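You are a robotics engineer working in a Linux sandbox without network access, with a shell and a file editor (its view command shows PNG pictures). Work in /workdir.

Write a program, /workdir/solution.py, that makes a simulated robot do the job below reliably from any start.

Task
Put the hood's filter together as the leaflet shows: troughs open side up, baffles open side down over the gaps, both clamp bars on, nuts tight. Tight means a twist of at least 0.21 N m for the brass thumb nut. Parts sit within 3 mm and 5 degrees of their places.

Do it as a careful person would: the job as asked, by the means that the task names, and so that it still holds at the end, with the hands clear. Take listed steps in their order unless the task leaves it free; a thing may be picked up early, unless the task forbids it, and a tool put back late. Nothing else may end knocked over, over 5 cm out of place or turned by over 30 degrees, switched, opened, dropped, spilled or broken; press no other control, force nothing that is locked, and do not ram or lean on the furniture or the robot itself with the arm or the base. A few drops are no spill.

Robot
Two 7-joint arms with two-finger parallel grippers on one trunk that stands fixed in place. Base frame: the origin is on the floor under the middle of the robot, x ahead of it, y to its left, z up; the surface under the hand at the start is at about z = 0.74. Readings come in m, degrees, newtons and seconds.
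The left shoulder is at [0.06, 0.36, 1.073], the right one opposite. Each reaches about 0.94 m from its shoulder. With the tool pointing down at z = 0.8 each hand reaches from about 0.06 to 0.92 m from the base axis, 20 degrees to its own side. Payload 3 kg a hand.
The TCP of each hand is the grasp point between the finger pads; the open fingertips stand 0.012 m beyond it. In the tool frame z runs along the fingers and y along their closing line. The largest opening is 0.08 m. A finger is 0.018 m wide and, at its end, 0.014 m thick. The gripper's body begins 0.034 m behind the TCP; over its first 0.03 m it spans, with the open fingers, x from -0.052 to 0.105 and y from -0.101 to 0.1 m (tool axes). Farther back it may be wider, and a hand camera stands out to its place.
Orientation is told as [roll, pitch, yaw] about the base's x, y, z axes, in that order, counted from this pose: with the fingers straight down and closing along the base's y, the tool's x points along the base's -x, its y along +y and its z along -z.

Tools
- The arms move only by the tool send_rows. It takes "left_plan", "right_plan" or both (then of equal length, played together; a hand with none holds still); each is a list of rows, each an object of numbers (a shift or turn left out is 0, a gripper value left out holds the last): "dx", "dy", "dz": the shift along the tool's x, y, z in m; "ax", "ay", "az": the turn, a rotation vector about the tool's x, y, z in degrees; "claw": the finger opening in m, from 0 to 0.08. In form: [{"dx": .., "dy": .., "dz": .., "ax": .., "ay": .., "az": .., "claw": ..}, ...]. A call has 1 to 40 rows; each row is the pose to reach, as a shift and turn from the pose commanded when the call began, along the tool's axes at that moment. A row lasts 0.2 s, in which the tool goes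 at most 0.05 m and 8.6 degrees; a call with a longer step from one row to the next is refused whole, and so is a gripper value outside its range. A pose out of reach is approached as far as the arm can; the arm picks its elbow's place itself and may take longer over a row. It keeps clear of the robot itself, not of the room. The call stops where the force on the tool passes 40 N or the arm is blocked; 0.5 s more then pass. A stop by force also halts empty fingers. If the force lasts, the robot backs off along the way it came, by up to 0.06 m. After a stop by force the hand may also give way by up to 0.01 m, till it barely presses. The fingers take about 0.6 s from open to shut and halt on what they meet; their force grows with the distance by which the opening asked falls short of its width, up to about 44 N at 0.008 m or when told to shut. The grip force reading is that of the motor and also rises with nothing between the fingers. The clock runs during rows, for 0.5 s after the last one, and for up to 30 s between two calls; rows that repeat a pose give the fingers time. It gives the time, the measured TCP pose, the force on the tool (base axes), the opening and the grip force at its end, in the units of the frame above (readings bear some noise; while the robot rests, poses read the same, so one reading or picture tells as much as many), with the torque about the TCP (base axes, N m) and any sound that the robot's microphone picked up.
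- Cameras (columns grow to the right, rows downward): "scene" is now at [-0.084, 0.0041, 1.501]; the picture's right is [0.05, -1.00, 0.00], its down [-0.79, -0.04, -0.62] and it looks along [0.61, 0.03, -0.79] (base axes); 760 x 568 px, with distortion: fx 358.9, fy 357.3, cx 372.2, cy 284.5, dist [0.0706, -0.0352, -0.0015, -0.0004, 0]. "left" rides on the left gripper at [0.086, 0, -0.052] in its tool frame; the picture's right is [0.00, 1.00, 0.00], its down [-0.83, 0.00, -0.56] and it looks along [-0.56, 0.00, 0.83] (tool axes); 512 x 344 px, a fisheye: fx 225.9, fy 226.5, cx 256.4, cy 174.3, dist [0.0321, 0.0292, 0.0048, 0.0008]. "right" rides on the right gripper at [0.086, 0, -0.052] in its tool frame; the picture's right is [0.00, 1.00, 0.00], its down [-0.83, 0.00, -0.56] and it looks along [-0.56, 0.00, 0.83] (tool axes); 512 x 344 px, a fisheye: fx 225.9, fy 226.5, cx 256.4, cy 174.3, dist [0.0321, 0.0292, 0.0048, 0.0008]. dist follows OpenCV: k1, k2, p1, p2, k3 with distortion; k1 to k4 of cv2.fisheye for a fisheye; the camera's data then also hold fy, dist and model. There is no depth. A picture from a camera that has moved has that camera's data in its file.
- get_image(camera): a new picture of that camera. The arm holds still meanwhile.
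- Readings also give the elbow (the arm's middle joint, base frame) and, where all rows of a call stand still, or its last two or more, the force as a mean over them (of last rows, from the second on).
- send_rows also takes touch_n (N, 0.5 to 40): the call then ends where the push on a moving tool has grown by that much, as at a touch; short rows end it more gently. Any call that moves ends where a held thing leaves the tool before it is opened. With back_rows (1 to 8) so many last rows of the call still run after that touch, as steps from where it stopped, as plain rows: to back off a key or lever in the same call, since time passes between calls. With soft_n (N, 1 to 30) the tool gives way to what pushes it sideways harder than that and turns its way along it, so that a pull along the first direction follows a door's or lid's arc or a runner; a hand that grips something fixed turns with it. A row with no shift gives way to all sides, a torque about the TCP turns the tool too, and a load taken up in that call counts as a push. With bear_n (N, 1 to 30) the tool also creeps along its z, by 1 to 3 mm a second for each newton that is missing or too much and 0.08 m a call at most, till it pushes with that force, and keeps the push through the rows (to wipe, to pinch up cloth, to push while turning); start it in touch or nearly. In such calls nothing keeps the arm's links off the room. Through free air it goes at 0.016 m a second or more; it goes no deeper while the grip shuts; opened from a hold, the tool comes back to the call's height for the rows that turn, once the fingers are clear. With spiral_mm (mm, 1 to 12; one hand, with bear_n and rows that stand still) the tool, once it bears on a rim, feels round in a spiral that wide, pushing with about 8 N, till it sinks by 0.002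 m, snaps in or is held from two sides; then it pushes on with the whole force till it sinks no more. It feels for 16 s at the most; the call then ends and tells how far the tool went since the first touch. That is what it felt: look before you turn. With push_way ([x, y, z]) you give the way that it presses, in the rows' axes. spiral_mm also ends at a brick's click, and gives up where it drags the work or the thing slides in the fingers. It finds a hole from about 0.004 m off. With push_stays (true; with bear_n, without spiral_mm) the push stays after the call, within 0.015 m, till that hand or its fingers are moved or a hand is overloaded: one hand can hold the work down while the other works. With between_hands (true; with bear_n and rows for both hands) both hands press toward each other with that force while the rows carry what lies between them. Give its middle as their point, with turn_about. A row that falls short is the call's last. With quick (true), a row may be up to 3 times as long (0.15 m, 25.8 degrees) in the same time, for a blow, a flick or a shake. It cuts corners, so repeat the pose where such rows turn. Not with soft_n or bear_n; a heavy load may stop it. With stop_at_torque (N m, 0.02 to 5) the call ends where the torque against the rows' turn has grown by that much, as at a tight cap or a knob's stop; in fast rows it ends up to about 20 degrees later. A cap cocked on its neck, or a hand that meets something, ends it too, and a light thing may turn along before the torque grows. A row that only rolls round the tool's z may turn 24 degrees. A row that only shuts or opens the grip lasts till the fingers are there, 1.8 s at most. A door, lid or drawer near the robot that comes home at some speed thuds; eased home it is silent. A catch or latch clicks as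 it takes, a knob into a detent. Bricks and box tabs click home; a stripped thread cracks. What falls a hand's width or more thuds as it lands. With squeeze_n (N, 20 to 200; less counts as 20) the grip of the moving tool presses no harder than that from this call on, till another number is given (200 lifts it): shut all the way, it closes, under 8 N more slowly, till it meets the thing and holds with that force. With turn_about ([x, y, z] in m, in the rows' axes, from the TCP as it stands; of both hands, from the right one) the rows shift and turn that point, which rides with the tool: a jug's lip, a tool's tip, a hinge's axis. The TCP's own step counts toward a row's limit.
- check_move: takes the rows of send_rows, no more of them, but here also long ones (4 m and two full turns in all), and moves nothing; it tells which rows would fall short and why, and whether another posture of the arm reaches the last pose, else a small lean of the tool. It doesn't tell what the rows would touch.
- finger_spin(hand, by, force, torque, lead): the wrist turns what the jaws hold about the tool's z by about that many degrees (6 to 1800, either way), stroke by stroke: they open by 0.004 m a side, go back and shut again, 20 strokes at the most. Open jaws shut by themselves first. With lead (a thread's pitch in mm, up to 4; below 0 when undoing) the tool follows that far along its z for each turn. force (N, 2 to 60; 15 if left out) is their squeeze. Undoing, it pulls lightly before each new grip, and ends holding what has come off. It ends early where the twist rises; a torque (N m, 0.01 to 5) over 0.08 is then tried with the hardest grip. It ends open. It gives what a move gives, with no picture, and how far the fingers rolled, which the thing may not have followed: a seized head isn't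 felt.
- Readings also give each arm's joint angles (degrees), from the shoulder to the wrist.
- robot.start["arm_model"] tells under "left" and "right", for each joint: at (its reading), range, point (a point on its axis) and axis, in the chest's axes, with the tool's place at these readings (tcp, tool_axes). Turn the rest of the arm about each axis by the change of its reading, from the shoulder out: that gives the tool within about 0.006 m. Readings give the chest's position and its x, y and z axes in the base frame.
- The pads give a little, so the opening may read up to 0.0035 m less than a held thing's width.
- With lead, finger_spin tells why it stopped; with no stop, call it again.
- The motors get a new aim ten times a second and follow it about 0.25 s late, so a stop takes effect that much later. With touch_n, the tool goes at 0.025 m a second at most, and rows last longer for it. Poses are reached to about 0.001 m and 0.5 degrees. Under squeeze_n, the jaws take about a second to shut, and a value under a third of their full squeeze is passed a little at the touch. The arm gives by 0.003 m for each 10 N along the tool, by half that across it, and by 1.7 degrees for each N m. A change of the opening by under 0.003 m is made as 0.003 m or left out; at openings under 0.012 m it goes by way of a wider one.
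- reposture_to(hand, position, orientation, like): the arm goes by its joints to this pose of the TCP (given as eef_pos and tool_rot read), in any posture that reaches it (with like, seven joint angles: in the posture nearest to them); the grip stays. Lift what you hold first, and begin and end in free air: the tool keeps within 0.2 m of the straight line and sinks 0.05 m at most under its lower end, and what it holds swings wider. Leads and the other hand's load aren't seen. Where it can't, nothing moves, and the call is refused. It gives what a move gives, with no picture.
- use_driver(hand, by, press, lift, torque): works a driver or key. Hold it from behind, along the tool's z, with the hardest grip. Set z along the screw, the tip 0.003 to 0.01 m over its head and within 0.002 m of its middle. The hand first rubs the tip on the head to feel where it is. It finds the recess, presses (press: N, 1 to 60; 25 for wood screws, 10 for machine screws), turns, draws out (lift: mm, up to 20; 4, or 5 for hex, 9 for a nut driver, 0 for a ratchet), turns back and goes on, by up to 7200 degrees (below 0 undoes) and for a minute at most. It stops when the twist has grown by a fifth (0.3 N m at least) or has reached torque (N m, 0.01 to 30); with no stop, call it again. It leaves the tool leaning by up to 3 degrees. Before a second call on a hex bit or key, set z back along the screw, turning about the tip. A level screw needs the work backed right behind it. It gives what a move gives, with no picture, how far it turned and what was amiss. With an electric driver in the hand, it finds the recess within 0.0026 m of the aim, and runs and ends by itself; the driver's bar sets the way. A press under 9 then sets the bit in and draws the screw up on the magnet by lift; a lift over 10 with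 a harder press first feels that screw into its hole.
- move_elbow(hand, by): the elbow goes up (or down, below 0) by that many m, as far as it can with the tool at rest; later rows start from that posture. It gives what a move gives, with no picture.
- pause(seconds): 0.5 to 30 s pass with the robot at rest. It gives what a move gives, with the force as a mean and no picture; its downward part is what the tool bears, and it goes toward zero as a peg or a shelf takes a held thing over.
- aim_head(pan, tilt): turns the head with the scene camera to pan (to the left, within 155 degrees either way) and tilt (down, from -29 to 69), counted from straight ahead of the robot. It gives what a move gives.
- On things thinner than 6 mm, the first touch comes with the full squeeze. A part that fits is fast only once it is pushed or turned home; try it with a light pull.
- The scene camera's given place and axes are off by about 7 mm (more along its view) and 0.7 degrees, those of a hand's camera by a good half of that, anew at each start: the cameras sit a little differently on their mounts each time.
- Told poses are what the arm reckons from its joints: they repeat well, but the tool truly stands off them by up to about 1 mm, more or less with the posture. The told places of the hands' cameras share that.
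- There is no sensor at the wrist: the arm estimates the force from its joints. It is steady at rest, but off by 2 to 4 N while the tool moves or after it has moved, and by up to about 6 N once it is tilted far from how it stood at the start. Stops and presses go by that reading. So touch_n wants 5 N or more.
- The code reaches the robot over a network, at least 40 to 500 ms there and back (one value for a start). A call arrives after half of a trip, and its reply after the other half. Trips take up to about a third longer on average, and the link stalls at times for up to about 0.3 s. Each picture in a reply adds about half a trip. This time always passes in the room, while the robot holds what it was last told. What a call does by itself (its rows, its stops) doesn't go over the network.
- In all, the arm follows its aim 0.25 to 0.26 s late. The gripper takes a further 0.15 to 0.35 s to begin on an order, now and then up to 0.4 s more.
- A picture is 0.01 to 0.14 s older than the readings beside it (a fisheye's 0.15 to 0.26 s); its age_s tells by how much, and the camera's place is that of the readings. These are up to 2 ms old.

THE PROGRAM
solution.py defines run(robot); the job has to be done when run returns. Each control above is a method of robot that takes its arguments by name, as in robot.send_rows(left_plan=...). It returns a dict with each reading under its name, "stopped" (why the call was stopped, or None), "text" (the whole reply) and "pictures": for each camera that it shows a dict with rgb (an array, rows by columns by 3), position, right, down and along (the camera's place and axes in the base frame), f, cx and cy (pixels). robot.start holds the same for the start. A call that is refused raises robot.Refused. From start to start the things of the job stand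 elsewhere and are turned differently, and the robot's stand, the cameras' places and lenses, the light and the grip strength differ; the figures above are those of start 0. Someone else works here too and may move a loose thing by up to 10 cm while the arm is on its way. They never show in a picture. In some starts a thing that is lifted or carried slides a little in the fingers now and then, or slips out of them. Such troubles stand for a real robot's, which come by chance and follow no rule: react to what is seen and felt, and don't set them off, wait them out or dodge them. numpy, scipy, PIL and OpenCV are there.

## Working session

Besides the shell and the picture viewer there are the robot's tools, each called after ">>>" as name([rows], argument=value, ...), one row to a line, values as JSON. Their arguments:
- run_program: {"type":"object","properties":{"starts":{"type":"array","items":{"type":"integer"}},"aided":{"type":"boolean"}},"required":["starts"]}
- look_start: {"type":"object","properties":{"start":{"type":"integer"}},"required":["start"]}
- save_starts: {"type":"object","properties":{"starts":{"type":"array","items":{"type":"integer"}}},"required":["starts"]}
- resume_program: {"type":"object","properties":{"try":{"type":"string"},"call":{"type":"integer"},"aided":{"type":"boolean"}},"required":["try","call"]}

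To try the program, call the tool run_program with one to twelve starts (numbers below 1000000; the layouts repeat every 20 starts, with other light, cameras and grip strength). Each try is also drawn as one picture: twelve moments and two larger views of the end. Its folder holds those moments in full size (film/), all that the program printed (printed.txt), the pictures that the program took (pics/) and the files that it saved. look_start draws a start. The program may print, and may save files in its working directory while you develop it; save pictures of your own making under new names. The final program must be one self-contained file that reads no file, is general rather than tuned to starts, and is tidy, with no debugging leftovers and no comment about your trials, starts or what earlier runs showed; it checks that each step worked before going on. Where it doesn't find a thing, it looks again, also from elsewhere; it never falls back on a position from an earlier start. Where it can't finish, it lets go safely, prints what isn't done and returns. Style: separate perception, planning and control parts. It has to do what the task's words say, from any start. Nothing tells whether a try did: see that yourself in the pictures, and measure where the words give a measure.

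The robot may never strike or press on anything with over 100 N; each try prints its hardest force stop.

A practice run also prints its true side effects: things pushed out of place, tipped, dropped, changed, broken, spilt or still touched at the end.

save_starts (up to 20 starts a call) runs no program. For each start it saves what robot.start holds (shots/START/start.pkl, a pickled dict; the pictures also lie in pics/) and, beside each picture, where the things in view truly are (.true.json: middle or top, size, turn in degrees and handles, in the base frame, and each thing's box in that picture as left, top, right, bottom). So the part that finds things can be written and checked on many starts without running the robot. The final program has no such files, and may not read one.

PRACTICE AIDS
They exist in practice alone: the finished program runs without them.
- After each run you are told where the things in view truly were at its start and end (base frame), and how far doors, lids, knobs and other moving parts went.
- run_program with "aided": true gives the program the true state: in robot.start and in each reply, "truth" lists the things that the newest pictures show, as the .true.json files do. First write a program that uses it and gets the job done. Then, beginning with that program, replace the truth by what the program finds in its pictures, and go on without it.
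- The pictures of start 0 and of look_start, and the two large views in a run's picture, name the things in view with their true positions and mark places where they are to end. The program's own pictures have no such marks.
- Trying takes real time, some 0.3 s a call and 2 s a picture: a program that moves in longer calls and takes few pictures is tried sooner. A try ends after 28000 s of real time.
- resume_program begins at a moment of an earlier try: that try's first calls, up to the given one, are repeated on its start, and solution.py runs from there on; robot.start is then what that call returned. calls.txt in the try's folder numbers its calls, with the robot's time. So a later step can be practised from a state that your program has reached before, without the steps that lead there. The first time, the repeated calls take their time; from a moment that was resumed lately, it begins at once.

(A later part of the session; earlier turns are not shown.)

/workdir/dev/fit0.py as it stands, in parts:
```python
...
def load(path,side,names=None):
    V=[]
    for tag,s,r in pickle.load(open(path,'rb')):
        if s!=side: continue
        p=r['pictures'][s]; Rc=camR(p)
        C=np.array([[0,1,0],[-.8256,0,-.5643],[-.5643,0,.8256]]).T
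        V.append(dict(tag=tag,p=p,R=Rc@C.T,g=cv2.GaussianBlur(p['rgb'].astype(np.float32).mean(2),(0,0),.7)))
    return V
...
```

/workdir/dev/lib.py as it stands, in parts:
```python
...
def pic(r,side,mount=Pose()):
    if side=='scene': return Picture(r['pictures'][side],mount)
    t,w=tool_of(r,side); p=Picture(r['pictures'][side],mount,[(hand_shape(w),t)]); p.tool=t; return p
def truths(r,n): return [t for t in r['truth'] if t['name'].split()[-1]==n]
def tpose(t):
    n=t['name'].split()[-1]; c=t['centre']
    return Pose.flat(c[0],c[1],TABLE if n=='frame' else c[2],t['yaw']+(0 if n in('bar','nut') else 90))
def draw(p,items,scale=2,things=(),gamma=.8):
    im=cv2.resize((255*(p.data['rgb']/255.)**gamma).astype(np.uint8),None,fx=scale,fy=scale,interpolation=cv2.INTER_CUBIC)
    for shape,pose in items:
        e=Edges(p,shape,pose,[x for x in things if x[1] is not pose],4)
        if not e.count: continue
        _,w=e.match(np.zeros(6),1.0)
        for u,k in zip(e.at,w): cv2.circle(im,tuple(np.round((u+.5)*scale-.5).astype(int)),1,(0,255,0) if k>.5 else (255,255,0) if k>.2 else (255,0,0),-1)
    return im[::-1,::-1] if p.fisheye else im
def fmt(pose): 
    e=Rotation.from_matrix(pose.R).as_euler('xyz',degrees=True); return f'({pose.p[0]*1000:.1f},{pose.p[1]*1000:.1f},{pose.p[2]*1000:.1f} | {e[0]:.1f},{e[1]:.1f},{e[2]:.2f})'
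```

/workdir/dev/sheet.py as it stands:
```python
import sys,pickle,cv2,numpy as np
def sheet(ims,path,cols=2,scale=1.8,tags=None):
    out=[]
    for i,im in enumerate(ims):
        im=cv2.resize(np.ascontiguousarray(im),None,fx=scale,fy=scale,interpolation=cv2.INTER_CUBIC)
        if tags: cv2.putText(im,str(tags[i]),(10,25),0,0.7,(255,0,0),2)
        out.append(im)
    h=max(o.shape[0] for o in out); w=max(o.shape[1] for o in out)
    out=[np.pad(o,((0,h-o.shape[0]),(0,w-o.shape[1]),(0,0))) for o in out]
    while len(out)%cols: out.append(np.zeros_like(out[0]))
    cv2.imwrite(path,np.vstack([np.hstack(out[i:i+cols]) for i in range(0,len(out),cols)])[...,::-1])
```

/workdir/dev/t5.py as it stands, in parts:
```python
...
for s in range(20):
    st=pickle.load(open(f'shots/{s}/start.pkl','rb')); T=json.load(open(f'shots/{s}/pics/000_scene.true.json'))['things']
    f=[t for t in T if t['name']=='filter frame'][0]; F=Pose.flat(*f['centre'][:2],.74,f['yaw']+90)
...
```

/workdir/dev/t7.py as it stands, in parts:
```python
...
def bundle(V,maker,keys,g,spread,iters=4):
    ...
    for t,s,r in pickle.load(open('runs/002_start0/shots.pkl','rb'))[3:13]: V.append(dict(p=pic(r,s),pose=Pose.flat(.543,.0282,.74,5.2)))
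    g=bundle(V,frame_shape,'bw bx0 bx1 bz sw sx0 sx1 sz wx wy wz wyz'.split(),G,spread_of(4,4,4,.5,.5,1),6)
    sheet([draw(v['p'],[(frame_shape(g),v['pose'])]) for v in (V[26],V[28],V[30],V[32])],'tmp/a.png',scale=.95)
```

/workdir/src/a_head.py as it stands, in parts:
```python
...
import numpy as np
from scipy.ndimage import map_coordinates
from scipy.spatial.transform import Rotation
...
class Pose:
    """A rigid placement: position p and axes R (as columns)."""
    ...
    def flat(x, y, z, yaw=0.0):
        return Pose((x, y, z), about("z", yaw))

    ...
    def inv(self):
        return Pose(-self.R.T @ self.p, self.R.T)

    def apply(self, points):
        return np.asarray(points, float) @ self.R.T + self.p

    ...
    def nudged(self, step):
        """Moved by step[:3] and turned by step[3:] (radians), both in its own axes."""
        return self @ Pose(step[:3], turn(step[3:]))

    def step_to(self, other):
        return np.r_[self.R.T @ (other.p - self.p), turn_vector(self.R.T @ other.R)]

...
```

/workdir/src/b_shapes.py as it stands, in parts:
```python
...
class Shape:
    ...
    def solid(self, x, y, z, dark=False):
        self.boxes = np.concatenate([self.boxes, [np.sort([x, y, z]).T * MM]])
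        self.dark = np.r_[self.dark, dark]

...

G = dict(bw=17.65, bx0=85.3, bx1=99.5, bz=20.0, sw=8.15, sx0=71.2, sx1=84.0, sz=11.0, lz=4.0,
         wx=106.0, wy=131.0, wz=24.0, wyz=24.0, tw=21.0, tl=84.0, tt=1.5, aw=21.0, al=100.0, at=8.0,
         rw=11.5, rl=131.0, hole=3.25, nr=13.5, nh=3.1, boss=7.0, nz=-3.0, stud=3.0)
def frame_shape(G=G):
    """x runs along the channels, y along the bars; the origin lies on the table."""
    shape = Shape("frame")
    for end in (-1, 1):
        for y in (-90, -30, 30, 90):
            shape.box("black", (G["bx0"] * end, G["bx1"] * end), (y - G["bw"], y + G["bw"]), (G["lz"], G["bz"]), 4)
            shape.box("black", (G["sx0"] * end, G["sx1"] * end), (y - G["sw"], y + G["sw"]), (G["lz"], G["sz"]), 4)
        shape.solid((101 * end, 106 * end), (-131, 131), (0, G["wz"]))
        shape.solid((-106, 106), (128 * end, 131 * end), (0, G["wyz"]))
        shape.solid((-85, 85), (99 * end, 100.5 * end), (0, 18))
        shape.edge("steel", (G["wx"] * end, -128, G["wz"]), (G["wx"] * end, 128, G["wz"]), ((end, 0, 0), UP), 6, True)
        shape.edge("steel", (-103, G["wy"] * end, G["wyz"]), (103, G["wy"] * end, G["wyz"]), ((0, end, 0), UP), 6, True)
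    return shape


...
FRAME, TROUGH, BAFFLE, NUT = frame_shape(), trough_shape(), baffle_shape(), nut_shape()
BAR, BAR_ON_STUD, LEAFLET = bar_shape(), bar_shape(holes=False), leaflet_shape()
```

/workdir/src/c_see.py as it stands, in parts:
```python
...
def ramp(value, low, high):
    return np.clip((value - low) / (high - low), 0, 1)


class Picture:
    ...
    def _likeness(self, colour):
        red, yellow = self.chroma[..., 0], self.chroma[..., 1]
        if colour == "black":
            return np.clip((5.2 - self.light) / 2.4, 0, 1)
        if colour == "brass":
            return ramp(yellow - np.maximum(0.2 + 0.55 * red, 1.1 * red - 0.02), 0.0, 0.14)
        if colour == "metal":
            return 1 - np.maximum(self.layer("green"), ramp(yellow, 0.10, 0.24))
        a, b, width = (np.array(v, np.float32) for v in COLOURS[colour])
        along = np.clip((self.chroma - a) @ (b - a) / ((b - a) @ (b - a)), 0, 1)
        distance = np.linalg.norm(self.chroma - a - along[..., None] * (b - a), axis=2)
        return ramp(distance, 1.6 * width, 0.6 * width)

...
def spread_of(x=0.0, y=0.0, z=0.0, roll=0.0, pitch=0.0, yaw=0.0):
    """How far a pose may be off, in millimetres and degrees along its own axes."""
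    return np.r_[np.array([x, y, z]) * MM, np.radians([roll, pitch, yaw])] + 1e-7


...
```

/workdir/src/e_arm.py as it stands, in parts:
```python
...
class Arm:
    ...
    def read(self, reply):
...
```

View /workdir/tmp/a.png

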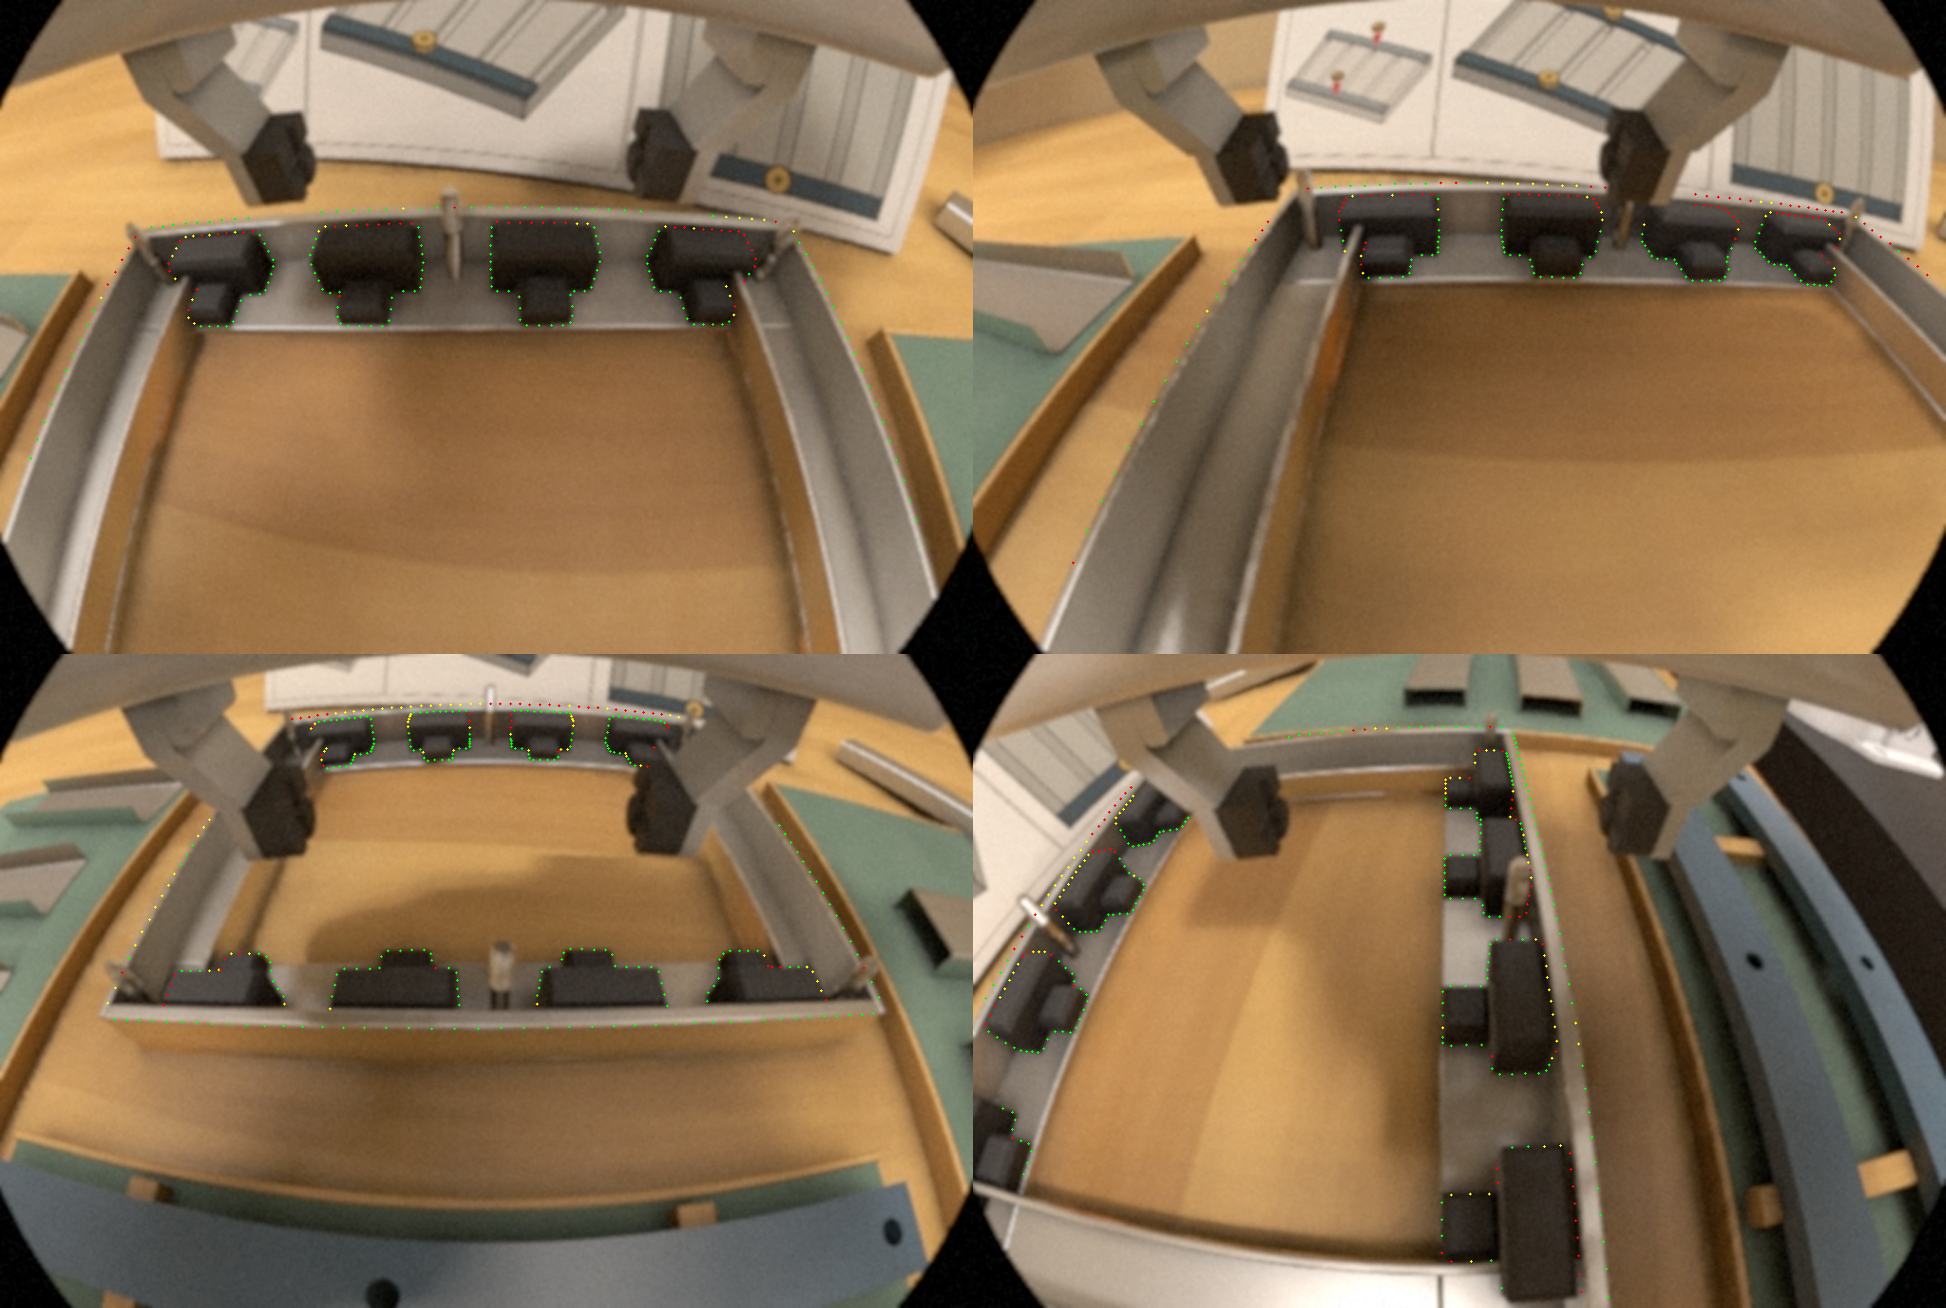

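```bash
cd /workdir; python - <<'EOF'
s=open('src/b_shapes.py').read()
s=s.replace('shape.solid((101 * end, 106 * end), (-131, 131), (0, G["wz"]))','shape.solid((101 * end, 105.5 * end), (-130, 130), (0, G["wz"]), dark=True)    # it mirrors the blocks')
s=s.replace('shape.solid((-106, 106), (128 * end, 131 * end), (0, G["wyz"]))','shape.solid((-105, 105), (128 * end, 130.4 * end), (0, G["wyz"]))')
s=s.replace('bw=17.65, bx0=85.3, bx1=99.5, bz=20.0, sw=8.15, sx0=71.2, sx1=84.0, sz=11.0','bw=17.55, bx0=85.1, bx1=100.0, bz=21.5, sw=8.1, sx0=70.8, sx1=85.0, sz=11.5').replace('wx=106.0, wy=131.0, wz=24.0, wyz=24.0','wx=105.6, wy=130.5, wz=24.3, wyz=24.8')
open('src/b_shapes.py','w').write(s)
EOF
sed -i "s/'bw bx0 bx1 bz sw sx0 sx1 sz wx wy wz wyz'/'bw bx0 bx1 bz sw sx0 sz wx wy wz wyz'/" dev/t7.py; python dev/t7.py
cat >> src/c_see.py <<'EOF'


def calibrate(sightings, guess):
    """The camera's mount and the frame's place that best explain fits from several sides.

    sightings holds pairs of a picture and the frame's fit in it, with all six axes free."""
    slack = np.diag(spread_of(0.4, 0.4, 0.4, 0.1, 0.1, 0.1) ** 2)     # the arm's own error
    weights = [np.linalg.inv(np.linalg.cholesky(found.covariance + slack)) for _, found in sightings]

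    def unpack(x):
        return Pose().nudged(x[:6]), guess.nudged(np.r_[x[6:8], 0, 0, 0, x[8]])

    def misfit(x):
        mount, frame = unpack(x)
        misses = [weight @ found.pose.step_to(picture.camera @ (picture.given @ mount).inv() @ frame)
                  for weight, (picture, found) in zip(weights, sightings)]
        return np.concatenate([*misses, x[:6] / spread_of(6, 6, 6, 0.6, 0.6, 0.6)])

    result = least_squares(misfit, np.zeros(9), x_scale=1e-3, loss="soft_l1", f_scale=2.0)
    return (*unpack(result.x), np.abs(result.fun).max())
EOF
sed -i 's/^from scipy.ndimage import map_coordinates/from scipy.optimize import least_squares/' src/a_head.py
```

```text
0.791 {'bw': 17.6, 'bx0': 85.12, 'bx1': 100.38, 'bz': 21.01, 'sw': 8.12, 'sx0': 70.83, 'sz': 11.35, 'wx': 105.59, 'wy': 130.42, 'wz': 24.06, 'wyz': 24.73}
0.791 {'bw': 17.6, 'bx0': 85.1, 'bx1': 100.74, 'bz': 20.94, 'sw': 8.13, 'sx0': 70.82, 'sz': 11.31, 'wx': 105.58, 'wy': 130.4, 'wz': 24.01, 'wyz': 24.72}
0.791 {'bw': 17.6, 'bx0': 85.1, 'bx1': 100.74, 'bz': 20.99, 'sw': 8.12, 'sx0': 70.8, 'sz': 11.25, 'wx': 105.58, 'wy': 130.37, 'wz': 24.03, 'wyz': 24.89}
0.791 {'bw': 17.6, 'bx0': 85.1, 'bx1': 100.74, 'bz': 21.02, 'sw': 8.12, 'sx0': 70.79, 'sz': 11.23, 'wx': 105.58, 'wy': 130.36, 'wz': 24.03, 'wyz': 24.95}
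0.792 {'bw': 17.6, 'bx0': 85.1, 'bx1': 100.74, 'bz': 21.01, 'sw': 8.11, 'sx0': 70.79, 'sz': 11.23, 'wx': 105.58, 'wy': 130.36, 'wz': 24.03, 'wyz': 24.96}
0.791 {'bw': 17.6, 'bx0': 85.1, 'bx1': 100.74, 'bz': 21.02, 'sw': 8.11, 'sx0': 70.8, 'sz': 11.24, 'wx': 105.58, 'wy': 130.35, 'wz': 24.03, 'wyz': 24.97}
sd [ 0.03  0.06 10.    0.14  0.03  0.05  0.13  0.06  0.08  0.08  0.11]
```

```bash
cd /workdir; sed -i 's/bw=17.55, bx0=85.1, bx1=100.0, bz=21.5, sw=8.1, sx0=70.8, sx1=85.0, sz=11.5/bw=17.6, bx0=85.1, bx1=100.5, bz=21.0, sw=8.1, sx0=70.8, sx1=85.0, sz=11.3/; s/wx=105.6, wy=130.5, wz=24.3, wyz=24.8/wx=105.6, wy=130.4, wz=24.1, wyz=24.8/' src/b_shapes.py
cat > dev/t8.py <<'EOF'
from lib import *
from t7 import bundle
def cal(shots,side,guess):
    si=[]
    for r in shots:
        p=pic(r,side); si.append((p,fit([p],FRAME,guess,spread_of(5,5,5,.6,.6,1))))
    m,F,bad=calibrate(si,guess)
    print(side,'mount',fmt(m),'frame',fmt(F),round(bad,1))
    for p,f in si: print('    ',(f.pose.step_to(p.camera@(p.given@m).inv()@F)*[1000,1000,1000,57,57,57]).round(2),round(f.support,2))
    return m,F
if __name__=='__main__':
    M={}
    for n in (3,10,14,17):
        S=pickle.load(open(f'runs/008_start{n}/shots.pkl','rb'))
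        for side in ('left','right'):
            sh=[r for t,s,r in S if t=='frame' and s==side]; M[n,side],_=cal(sh,side,tpose(truths(sh[0],'frame')[0]))
    S=pickle.load(open('runs/002_start0/shots.pkl','rb'))
    m,F=cal([S[i][2] for i in (3,4,5,9,11,12)],'left',Pose.flat(.543,.0282,.74,5.2)); M[0,'left']=m
    pickle.dump({k:(v.p,v.R) for k,v in M.items()},open('tmp/mounts.pkl','wb'))
    ims=[]
    for i,n,sh in ((13,'bar',BAR),(14,'bar',BAR),(15,'bar',BAR),(16,'nut',NUT),(17,'nut',NUT),(18,'trough',TROUGH),(19,'trough',TROUGH)):
        r=S[i][2]; p=pic(r,'left',m); it=[]
        for t in truths(r,n):
            f=fit([p],sh,tpose(t),spread_of(3,3,4,1,1,1)); print(i,n,t['centre'],t['yaw'],fmt(f.pose),round(f.support,2),f.count); it.append((sh,f.pose))
        ims.append(draw(p,it))
    sheet([ims[i] for i in (0,2,3,5)],'tmp/a.png',scale=.95)
EOF
python dev/t8.py
```

```text
left mount (-0.6,5.8,5.2 | -0.1,-0.1,-0.06) frame (648.1,86.3,740.0 | 0.0,0.0,3.11) 1.2
     [-0.06 -0.09 -0.08 -0.02 -0.13  0.04] 0.79
     [ 0.2   0.    0.55  0.01 -0.07  0.05] 0.84
     [-0.11  0.11 -0.42  0.04 -0.12 -0.08] 0.85
right mount (-0.4,4.5,4.9 | -0.2,0.3,0.21) frame (650.6,86.9,740.0 | 0.0,0.0,2.76) 1.1
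     [-0.09 -0.29 -0.12 -0.11 -0.01 -0.06] 0.83
     [-0.15  0.45 -0.09  0.06  0.15 -0.04] 0.88
     [ 0.31 -0.12  0.21  0.01 -0.08  0.12] 0.85
left mount (-1.9,-3.0,-1.3 | 0.0,-0.0,0.02) frame (506.8,38.6,740.0 | 0.0,0.0,1.85) 1.0
     [-0.06  0.03  0.15 -0.11  0.04 -0.05] 0.79
     [-0.01 -0.05  0.26 -0.01 -0.1   0.03] 0.83
     [ 0.01  0.04 -0.44 -0.03  0.03  0.02] 0.81
right mount (1.3,-2.0,3.3 | 0.0,-0.0,-0.02) frame (509.6,36.9,740.0 | 0.0,0.0,2.31) 3.2
     [-0.51 -0.16  0.06 -0.39  0.12 -0.37] 0.85
     [ 0.24  0.82 -0.06 -0.03  0.11  0.01] 0.87
     [ 0.18 -0.43 -0.   -0.15  0.16  0.39] 0.85
left mount (-0.6,-1.1,0.7 | 0.1,0.1,0.08) frame (514.4,105.0,740.0 | 0.0,0.0,0.14) 1.7
     [-0.13 -0.04 -0.4   0.13  0.13 -0.  ] 0.83
     [ 0.13 -0.12 -0.24 -0.06  0.03  0.2 ] 0.86
     [-0.    0.12  0.74  0.03  0.09 -0.16] 0.88
right mount (3.4,-3.2,0.5 | -0.1,0.3,0.12) frame (514.6,103.6,740.0 | 0.0,0.0,0.17) 1.8
     [-0.08  0.08 -0.34 -0.23 -0.01 -0.08] 0.82
     [ 0.16  0.05 -0.28 -0.14  0.09 -0.07] 0.84
     [-0.03 -0.08  0.79 -0.13  0.16  0.18] 0.82
left mount (-4.3,1.9,-4.6 | 0.2,-0.1,0.06) frame (493.2,79.0,740.0 | 0.0,0.0,-3.70) 1.1
     [-0.12  0.07 -0.17  0.    0.1   0.05] 0.8
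     [ 0.05 -0.17  0.03 -0.04  0.11  0.05] 0.84
     [ 0.08  0.15  0.16 -0.11  0.03 -0.12] 0.86
right mount (0.3,2.2,1.9 | 0.2,-0.2,-0.15) frame (491.2,80.1,740.0 | 0.0,0.0,-3.34) 1.1
     [-0.12  0.03  0.03 -0.16 -0.11 -0.05] 0.8
     [ 0.14  0.16 -0.36 -0.1  -0.06 -0.1 ] 0.86
     [ 0.   -0.14  0.32 -0.13 -0.02  0.14] 0.85
left mount (-3.1,2.3,3.0 | 0.4,-0.1,0.06) frame (543.0,28.3,740.0 | 0.0,0.0,5.42) 2.8
     [ 0.66 -0.02 -0.01 -0.05 -0.15 -0.05] 0.81
     [-0.16 -0.18 -0.18  0.04  0.07  0.  ] 0.75
     [-0.46  0.13  0.33 -0.01  0.24 -0.05] 0.72
     [-0.07  0.21  0.75  0.43  0.14  0.2 ] 0.62
     [-0.16 -0.05 -0.68 -0.02  0.01 -0.08] 0.7
     [ 0.13  0.   -0.1   0.03  0.14  0.01] 0.68
13 bar [0.317, 0.032, 0.764] -85.0 (317.1,32.2,763.1 | -0.0,0.1,-85.12) 0.58 199
13 bar [0.372, 0.037, 0.764] -85.0 (372.8,37.0,763.5 | 0.9,0.1,-85.23) 0.44 206
14 bar [0.317, 0.032, 0.764] -85.0 (317.5,31.5,762.6 | -0.0,0.1,-84.96) 0.57 205
14 bar [0.372, 0.037, 0.764] -85.0 (373.2,37.1,762.9 | 0.0,0.3,-85.10) 0.48 140
15 bar [0.317, 0.032, 0.764] -85.0 (317.6,32.9,763.1 | 0.1,-0.0,-85.21) 0.54 258
15 bar [0.372, 0.037, 0.764] -85.0 (373.4,37.6,762.8 | 0.2,0.1,-85.09) 0.65 184
16 nut [0.334, 0.448, 0.759] -118.0 (336.5,449.4,757.1 | 0.1,-0.4,-118.03) 0.6 65
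16 nut [0.342, 0.395, 0.759] -71.0 (344.1,395.9,758.2 | -0.3,0.1,-71.00) 0.6 77
17 nut [0.334, 0.448, 0.759] -118.0 (335.9,450.0,757.8 | 0.1,-1.0,-118.01) 0.61 69
17 nut [0.342, 0.395, 0.759] -71.0 (343.8,396.4,758.4 | -0.4,-0.0,-70.98) 0.6 74
18 trough [0.576, 0.304, 0.759] -6.0 (575.8,304.3,758.7 | -0.1,-0.3,83.71) 0.76 76
18 trough [0.495, 0.332, 0.759] 2.0 (495.4,332.1,757.5 | 0.6,0.0,92.06) 0.78 102
18 trough [0.418, 0.324, 0.759] 4.0 (418.5,324.0,759.4 | -0.1,-0.8,94.25) 0.87 132
19 trough [0.576, 0.304, 0.759] -6.0 (576.9,305.7,757.9 | 0.0,-0.1,83.72) 0.66 60
19 trough [0.495, 0.332, 0.759] 2.0 (495.9,330.7,756.8 | 0.2,0.2,91.88) 0.81 107
19 trough [0.418, 0.324, 0.759] 4.0 (418.3,326.8,759.9 | 0.1,-0.7,94.23) 0.8 132
```

View /workdir/tmp/a.png

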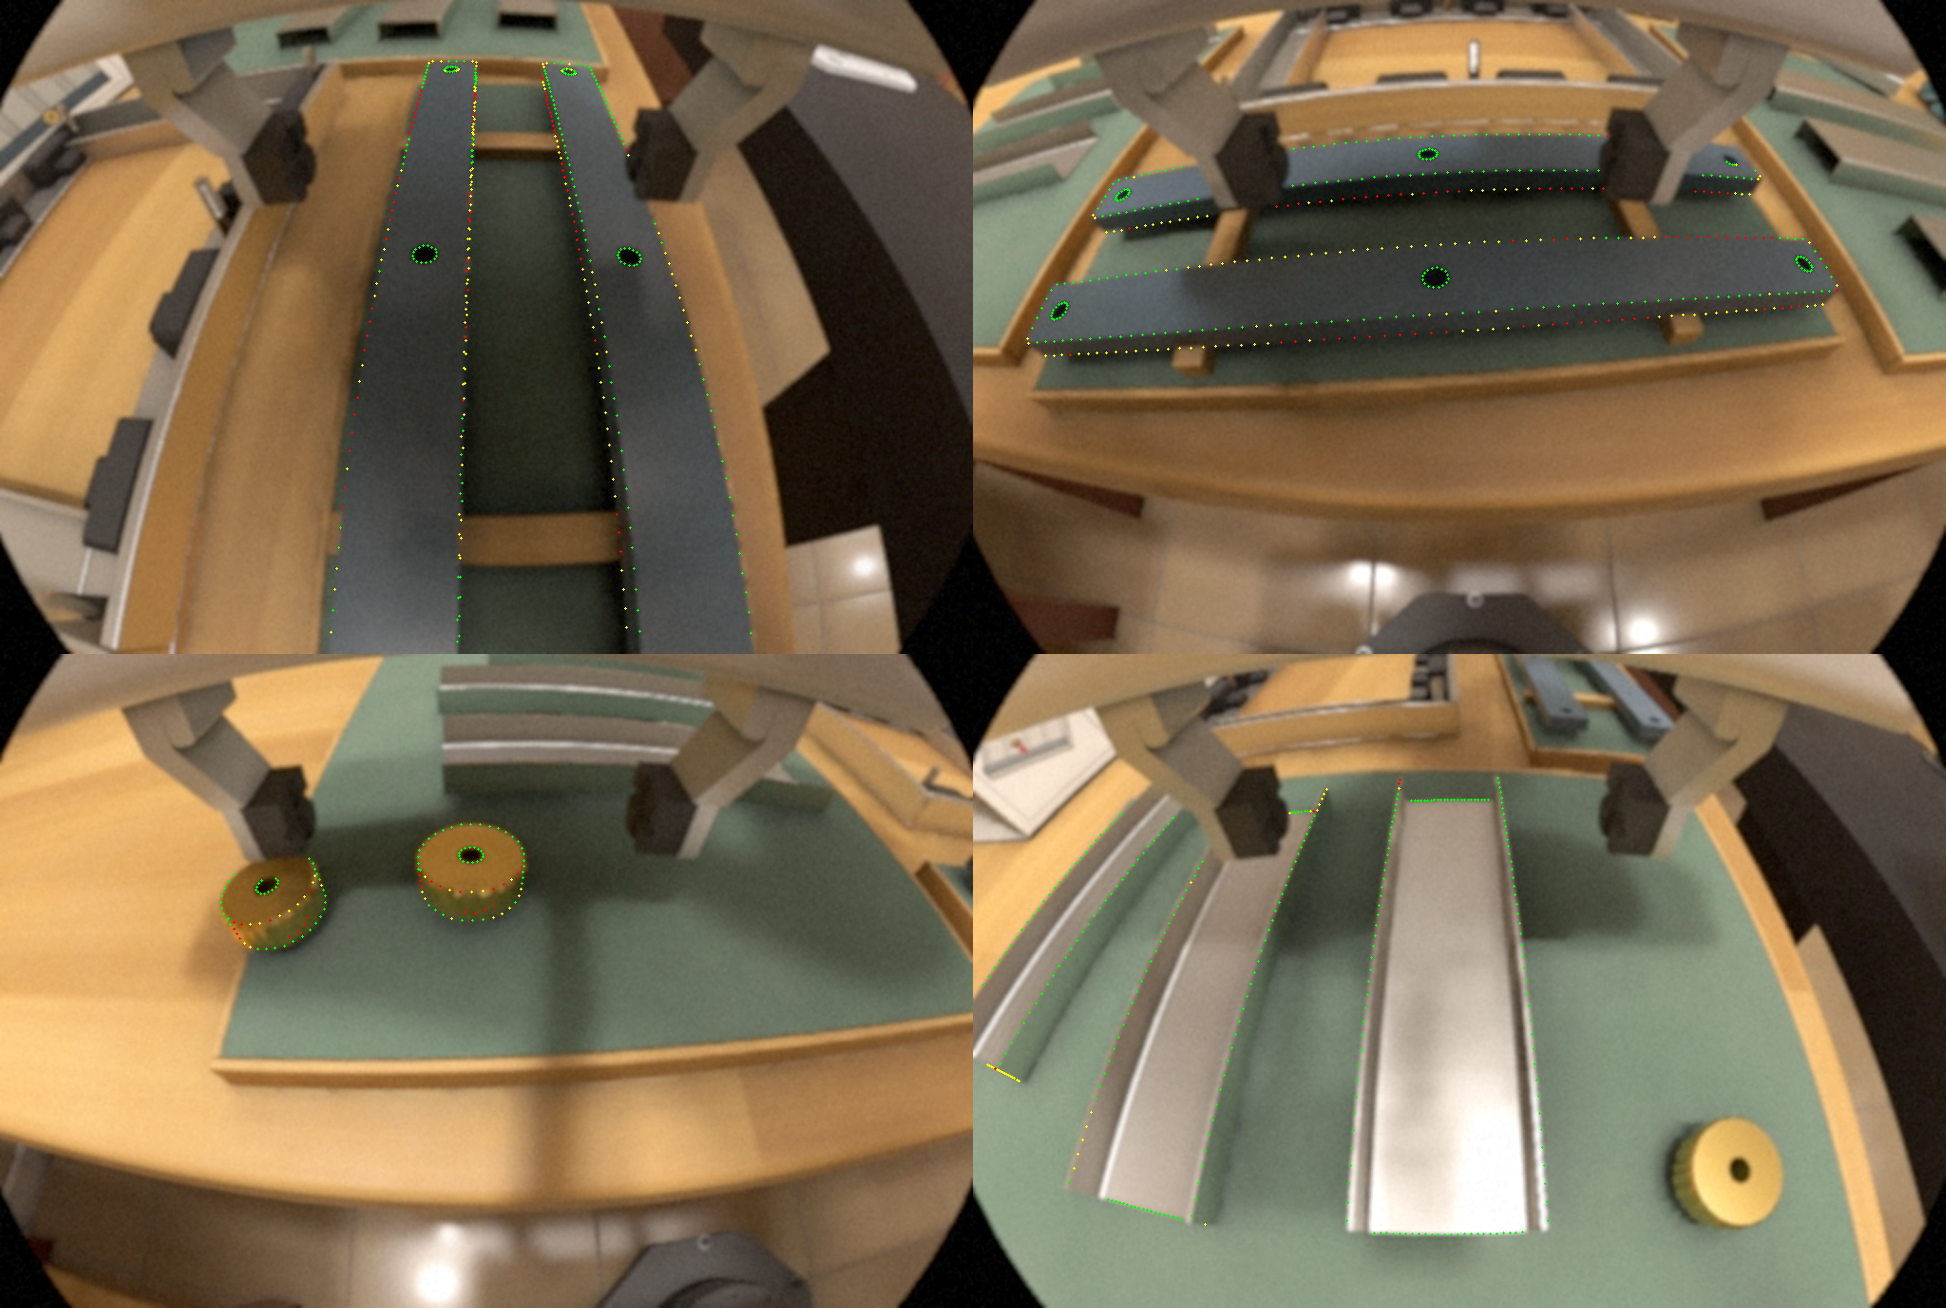

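```bash
cd /workdir; sed -i 's/bz=21.0, sw=8.1, sx0=70.8, sx1=85.0, sz=11.3, lz=4.0/bz=21.8, sw=8.1, sx0=70.8, sx1=85.0, sz=12.1, lz=4.8/; s/wz=24.1, wyz=24.8/wz=24.9, wyz=25.6/' src/b_shapes.py
python - <<'EOF'
s=open('src/c_see.py').read()
s=s.replace('''        if colour == "brass":''','''        if colour == "blue":
            return ramp(-yellow - 0.3 * np.maximum(red, 0), 0.0, 0.24)
        if colour == "brass":''')
open('src/c_see.py','w').write(s)
EOF
cat > dev/t9.py <<'EOF'
from lib import *
from t7 import bundle
from t8 import cal
S2=pickle.load(open('runs/002_start0/shots.pkl','rb')); S3=pickle.load(open('runs/003_start0/shots.pkl','rb')); S4=pickle.load(open('runs/004_start0/shots.pkl','rb')); S7=pickle.load(open('runs/007_start0/shots.pkl','rb'))
F=Pose.flat(.543,.0282,.74,5.3)
if __name__=='__main__':
    M={}
    for n in (3,10,14,17):
        S=pickle.load(open(f'runs/008_start{n}/shots.pkl','rb'))
        for side in ('left','right'):
            sh=[r for t,s,r in S if t=='frame' and s==side]; M[n,side],_=cal(sh,side,tpose(truths(sh[0],'frame')[0]))
    m,F=cal([S2[i][2] for i in (3,4,5,9,11,12)],'left',F); M[0,'left']=m
    pickle.dump({k:(v.p,v.R) for k,v in M.items()},open('tmp/mounts.pkl','wb'))
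    def views(shots,n,side='left',m=m,far=.1):
        V=[]
        for r in shots:
            p=pic(r,side,m)
            for t in truths(r,n):
                if np.linalg.norm(np.array(t['centre'][:2])-p.tool.p[:2])<far and t['tilt']<2: V.append(dict(p=p,pose=tpose(t),t=t))
        return V
    sp=spread_of(3,3,.3,.3,.3,1)
    V=views([S2[i][2] for i in (18,19)]+[S3[i][2] for i in (0,3)],'trough',far=.06); bundle(V,trough_shape,['tw','tl','tt'],G,sp)
    V=views([S2[i][2] for i in (13,14,15)]+[S4[i][2] for i in (0,5)],'bar',far=.15); bundle(V,bar_shape,['rw','rl','hole'],G,sp)
    V=views([S2[i][2] for i in (16,17)]+[S4[10][2],S3[0][2]],'nut',far=.15); bundle(V,nut_shape,['nr','nh','nz'],G,sp)
    V=[]
    for n in (3,10,14,17):
        S=pickle.load(open(f'runs/008_start{n}/shots.pkl','rb')); V+=views([r for t,s,r in S if s=='right' and t in('home','baffle')],'baffle','right',M[n,'right'],.3)
    print(len(V)); bundle(V,baffle_shape,['aw','al'],G,sp)
EOF
python dev/t9.py | grep -v '^    '
```

```text
left mount (-0.6,6.3,4.6 | -0.1,-0.1,-0.06) frame (648.1,86.3,740.0 | 0.0,0.0,3.12) 1.3
right mount (-0.4,5.0,4.3 | -0.2,0.3,0.21) frame (650.6,86.9,740.0 | 0.0,0.0,2.76) 1.1
left mount (-1.9,-2.5,-1.9 | 0.0,-0.0,0.02) frame (506.8,38.6,740.0 | 0.0,0.0,1.85) 1.0
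right mount (1.3,-1.5,2.6 | 0.0,-0.0,-0.02) frame (509.6,36.9,740.0 | 0.0,0.0,2.31) 3.2
left mount (-0.6,-0.7,0.1 | 0.1,0.1,0.08) frame (514.4,105.0,740.0 | 0.0,0.0,0.14) 1.7
right mount (3.4,-2.8,-0.1 | -0.1,0.3,0.11) frame (514.6,103.6,740.0 | 0.0,0.0,0.17) 1.8
left mount (-4.6,2.6,-5.4 | 0.3,0.0,0.15) frame (493.3,79.0,740.0 | 0.0,0.0,-3.73) 2.0
right mount (0.3,2.7,1.2 | 0.2,-0.2,-0.15) frame (491.2,80.1,740.0 | 0.0,0.0,-3.34) 1.1
left mount (-3.1,2.7,2.3 | 0.4,-0.1,0.07) frame (543.0,28.3,740.0 | 0.0,0.0,5.41) 2.4
0.829 {'tw': 21.31, 'tl': 84.03, 'tt': 0.66}
0.915 {'tw': 21.33, 'tl': 84.05, 'tt': 0.28}
0.922 {'tw': 21.34, 'tl': 84.07, 'tt': 0.03}
0.923 {'tw': 21.35, 'tl': 84.1, 'tt': -0.16}
sd [0.07 2.02 2.62]
0.587 {'rw': 11.52, 'rl': 131.24, 'hole': 3.09}
0.591 {'rw': 11.52, 'rl': 131.26, 'hole': 3.08}
0.593 {'rw': 11.52, 'rl': 131.28, 'hole': 3.08}
0.593 {'rw': 11.52, 'rl': 131.29, 'hole': 3.08}
sd [0.03 0.2  0.05]
0.514 {'nr': 13.41, 'nh': 2.91, 'nz': -2.75}
0.532 {'nr': 13.39, 'nh': 2.89, 'nz': -2.71}
0.535 {'nr': 13.37, 'nh': 2.9, 'nz': -2.77}
0.534 {'nr': 13.36, 'nh': 2.9, 'nz': -2.78}
sd [0.05 0.06 0.15]
16
0.65 {'aw': 20.15, 'al': 100.36}
0.699 {'aw': 19.35, 'al': 100.42}
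0.756 {'aw': 19.17, 'al': 100.43}
0.765 {'aw': 19.1, 'al': 100.44}
sd [0.05 0.11]
```

```bash
cd /workdir; ls runs/007_start0 runs/008_start3; cut -c1-330 runs/007_start0/printed.txt | head -60; tail -45 runs/007_start0/calls.txt | cut -c1-220
```

```text
runs/007_start0:
calls.txt
film
film.png
pics
printed.txt
shots.pkl
solution.py

runs/008_start3:
calls.txt
film
film.png
pics
printed.txt
shots.pkl
solution.py
True
pre t 226.3 [0.3425, 0.3949, 0.8074] [-0.3, 0.1, 0.0] F [0.9, 1.0, 1.7] T [-0.11, -0.09, -0.06] w 0.0449 0.1 q [96.8, 35.3, -79.9, 167.3, 82.1, 35.4, -61.2]
every row is in reach
grip t 229.7 [0.3429, 0.3948, 0.7675] [-0.2, 0.1, -0.1] F [0.3, 2.4, 0.9] T [-0.21, 0.06, 0.14] w 0.026 44.0 q [83.2, 39.5, -63.7, 163.0, 94.4, 35.1, -69.6]
nut held t 231.2 [0.3429, 0.3953, 0.8469] [-0.3, 0.2, -0.1] F [1.1, 2.5, -1.8] T [-0.42, 0.12, -0.21] w 0.026 44.0 q [112.2, 38.1, -98.1, 170.3, 70.4, 40.7, -53.1]
nut over t 236.2 [0.4493, 0.0192, 0.8057] [-0.2, 0.1, 5.2] F [1.2, 0.0, -0.4] T [0.0, 0.07, 0.1] w 0.026 43.4 q [108.8, 53.5, -65.0, 127.4, 70.1, 51.0, 2.1]
STOP stopped in row 12 (left hand): the force on the tool changed by as much as was asked; the commanded pose now lies on the row's line, as far along as the tool got
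touch t 239.5 [0.4497, 0.0195, 0.796] [-0.2, 0.1, 5.2] F [-1.0, 2.9, 2.0] T [-0.21, -0.04, 0.23] w 0.026 44.2 q [107.7, 54.1, -63.5, 126.9, 71.1, 50.2, 1.5]
    [('nut', [0.334, 0.448, 0.759], -118.0, 0), ('nut', [0.449, 0.02, 0.787], -66.0, 0)]
   >> ['fingers rolled: 360.0', 'strokes: 3']
spin t 259.7 [0.449, 0.0183, 0.7949] [-0.2, 0.0, -175.1] F [-0.4, 0.1, 0.9] T [0.0, -0.06, 0.01] w 0.0414 0.1 q [18.0, 26.9, 20.6, 131.9, -22.8, 24.7, -117.5]
    [('frame', [0.541, 0.027, 0.761], -84.0, 0), ('nut', [0.334, 0.448, 0.759], -118.0, 0), ('nut', [0.448, 0.018, 0.786], -67.0, 0), ('leaflet', [0.793, 0.013, 0.873], -96.0, 0)]
   >> ['fingers rolled: 720.0', 'strokes: 6']
spin t 313.8 [0.447, 0.0189, 0.7928] [-0.6, -0.6, -175.8] F [0.3, 2.0, -0.1] T [-0.23, 0.08, -0.15] w 0.0414 0.1 q [4.9, 30.5, 32.7, 130.6, -35.5, 28.5, -109.6]
    [('frame', [0.54, 0.028, 0.761], -85.0, 0), ('nut', [0.334, 0.448, 0.759], -118.0, 0), ('nut', [0.447, 0.019, 0.784], -68.0, 0), ('leaflet', [0.793, 0.013, 0.873], -96.0, 0)]
   >> ['fingers rolled: 1000.0', 'strokes: 7']
spin t 379.1 [0.4451, 0.0223, 0.791] [-0.2, -0.9, 83.2] F [0.2, 0.3, 0.6] T [0.0, -0.1, 0.02] w 0.0414 0.1 q [-14.2, 41.0, 51.1, 129.0, -58.0, 38.1, -196.2]
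    [('frame', [0.538, 0.029, 0.761], -86.0, 0), ('nut', [0.334, 0.448, 0.759], -118.0, 0), ('nut', [0.444, 0.022, 0.782], 11.0, 0), ('leaflet', [0.793, 0.013, 0.873], -96.0, 0)]
   >> ['fingers rolled: 87.0', 'strokes: 4', 'stopped: the twist at the wrist rose to the torque asked for']
spin t 414.6 [0.4452, 0.0222, 0.7909] [0.0, 0.9, -143.8] F [-0.4, 1.3, 0.3] T [-0.22, -0.32, -0.11] w 0.0412 0.0 q [6.9, 29.6, 30.5, 131.9, -36.6, 26.4, -76.2]
    [('frame', [0.538, 0.029, 0.761], -86.0, 0), ('nut', [0.334, 0.448, 0.759], -118.0, 0), ('nut', [0.445, 0.022, 0.781], -94.0, 0), ('leaflet', [0.793, 0.013, 0.873], -96.0, 0)]
up t 416.3 [0.4446, 0.0227, 0.8508] [0.0, 1.0, -143.8] F [0.2, 1.4, -1.5] T [-0.27, -0.08, -0.1] w 0.0412 0.0 q [0.3, 20.9, 38.9, 134.2, -27.0, 31.9, -83.1]
    [('nut', [0.334, 0.448, 0.759], -118.0, 0), ('nut', [0.445, 0.022, 0.781], -94.0, 0)]
pre t 423.2 [0.3328, 0.4481, 0.8083] [-0.1, -0.1, 0.1] F [1.1, 0.0, -1.1] T [0.09, 0.03, -0.05] w 0.0451 0.0 q [-103.2, -3.2, 94.4, 173.8, 28.6, 6.7, -37.2]
every row is in reach
grip t 428.2 [0.3334, 0.4482, 0.7685] [0.0, -0.1, 0.0] F [-0.1, 0.3, 1.3] T [-0.22, -0.11, 0.06] w 0.0267 44.2 q [-117.7, -29.6, 123.4, 162.7, 90.3, 24.3, -80.8]
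nut held t 429.7 [0.3332, 0.4482, 0.848] [-0.1, -0.1, 0.0] F [0.3, 3.0, -1.0] T [-0.51, -0.12, -0.06] w 0.0267 43.9 q [-74.6, -28.9, 75.7, 171.2, 62.0, 32.2, -58.6]
nut over t 436.7 [0.6369, 0.0368, 0.8054] [0.3, 0.0, 5.5] F [-1.1, 1.8, 0.9] T [-0.18, -0.04, 0.22] w 0.0267 43.8 q [-104.8, -60.6, 124.8, 96.4, 58.5, 56.7, 3.3]
STOP stopped in row 10 (left hand): the force on the tool changed by as much as was asked; the commanded pose now lies on the row's line, as far along as the tool got
touch t 439.5 [0.6366, 0.0374, 0.7983] [0.3, 0.0, 5.5] F [0.0, 2.1, 2.0] T [-0.36, -0.1, 0.14] w 0.0267 43.9 q [-105.2, -61.2, 125.3, 96.2, 59.0, 56.2, 3.1]
    [('nut', [0.637, 0.037, 0.789], -112.0, 0), ('nut', [0.445, 0.022, 0.781], -94.0, 0)]
   >> ['fingers rolled: 210.0', 'strokes: 2', 'stopped: the grip shut on nothing']
spin t 463.2 [0.6367, 0.038, 0.7957] [-0.1, 0.0, -24.6] F [-1.7, 0.6, 0.8] T [-0.11, -0.2, 0.21] w 0.0 28.7 q [-104.6, -62.3, 124.3, 96.2, 61.0, 57.0, -28.0]
    [('frame', [0.538, 0.029, 0.761], -86.0, 0), ('nut', [0.667, 0.058, 0.747], 151.0, 180), ('nut', [0.445, 0.022, 0.781], -94.0, 0), ('leaflet', [0.793, 0.013, 0.873], -96.0, 0)]
up t 464.9 [0.6364, 0.0381, 0.8551] [-0.2, 0.0, -24.6] F [0.4, 0.6, -1.0] T [-0.26, -0.01, -0.19] w 0.0 28.9 q [-101.7, -57.5, 119.4, 97.8, 57.2, 61.1, -26.7]
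    [('nut', [0.667, 0.058, 0.747], 151.0, 180), ('nut', [0.445, 0.022, 0.781], -94.0, 0)]
leaf t 476.8 [0.6549, 0.0264, 0.815] [-0.1, 0.2, -96.1] F [-2.1, 1.3, -1.1] T [-0.46, -0.25, 0.0] w 0.0299 0.1 q [-110.9, -57.6, 130.7, 91.7, 50.7, 55.6, -93.7]
    [('leaflet', [0.793, 0.013, 0.873], -96.0, 0)]
124 218.2 s get_image
125 219.5 s pause
126 221.1 s send_rows
127 226.3 s send_rows
128 226.5 s check_move
129 228.4 s send_rows
130 229.7 s send_rows
131 231.2 s send_rows
132 231.3 s get_image
133 234.3 s send_rows
134 236.2 s send_rows
135 236.3 s get_image
136 239.5 s send_rows
137 239.6 s get_image
138 259.7 s finger_spin
139 259.9 s get_image
140 313.8 s finger_spin
141 313.9 s get_image
142 379.1 s finger_spin
143 379.3 s get_image
144 414.6 s finger_spin
145 414.7 s get_image
146 416.3 s send_rows
147 416.5 s get_image
148 418.1 s send_rows
149 423.2 s send_rows
150 423.4 s check_move
151 426.2 s send_rows
152 428.2 s send_rows
153 429.7 s send_rows
154 429.9 s get_image
155 434.0 s send_rows
156 436.7 s send_rows
157 436.8 s get_image
158 439.5 s send_rows
159 439.7 s get_image
160 463.2 s finger_spin
161 463.3 s get_image
162 464.9 s send_rows
163 465.1 s get_image
164 467.9 s send_rows
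165 468.9 s send_rows
166 476.8 s send_rows
167 477.0 s get_image
168 478.2 s send_rows
```

```bash
cd /workdir; cat > dev/t10.py <<'EOF'
from lib import *
cv=np.full((4*480,5*380,3),255,np.uint8)
for s in range(20):
    T=json.load(open(f'shots/{s}/pics/000_scene.true.json'))['things']; ox,oy=(s%5)*380,(s//5)*480
cv=np.full((5*330,4*490,3),255,np.uint8)
for s in range(20):
    T=json.load(open(f'shots/{s}/pics/000_scene.true.json'))['things']; ox,oy=(s%4)*490,(s//4)*330
    px=lambda P: np.c_[ox+260-P[:,1]*430,oy+390-P[:,0]*430].round().astype(np.int32)
    for t in sorted(T,key=lambda t:'board' not in t['name']):
        n=t['name'].split()[-1]
        if 'size' not in t: continue
        P=Pose.flat(*t['centre'],t['yaw']).apply(np.array([[1,1,0],[1,-1,0],[-1,-1,0],[-1,1,0]])*np.array(t['size'])/2)
        c=dict(board=(170,220,170),frame=(150,150,150),trough=(90,90,90),baffle=(30,30,30),bar=(255,80,0),nut=(0,160,255),leaflet=(255,200,255))[n]
        if t['centre'][2]<.7: continue
        cv2.fillPoly(cv,[px(P)],c)
        if t['tilt']>1 or (n=='baffle' and t['centre'][2]<.759): cv2.putText(cv,f"{t['tilt']}",tuple(px(P).mean(0).astype(int)),0,.5,(0,0,255),2)
    cv2.putText(cv,str(s),(ox+5,oy+25),0,.7,(0,0,0),2)
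    for y in (.36,-.36): cv2.circle(cv,tuple(px(np.array([[.2,y,0]]))[0]),3,(0,0,0),-1)
cv2.imwrite('tmp/a.png',cv)
EOF
python dev/t10.py
```

```text
(no output)
```

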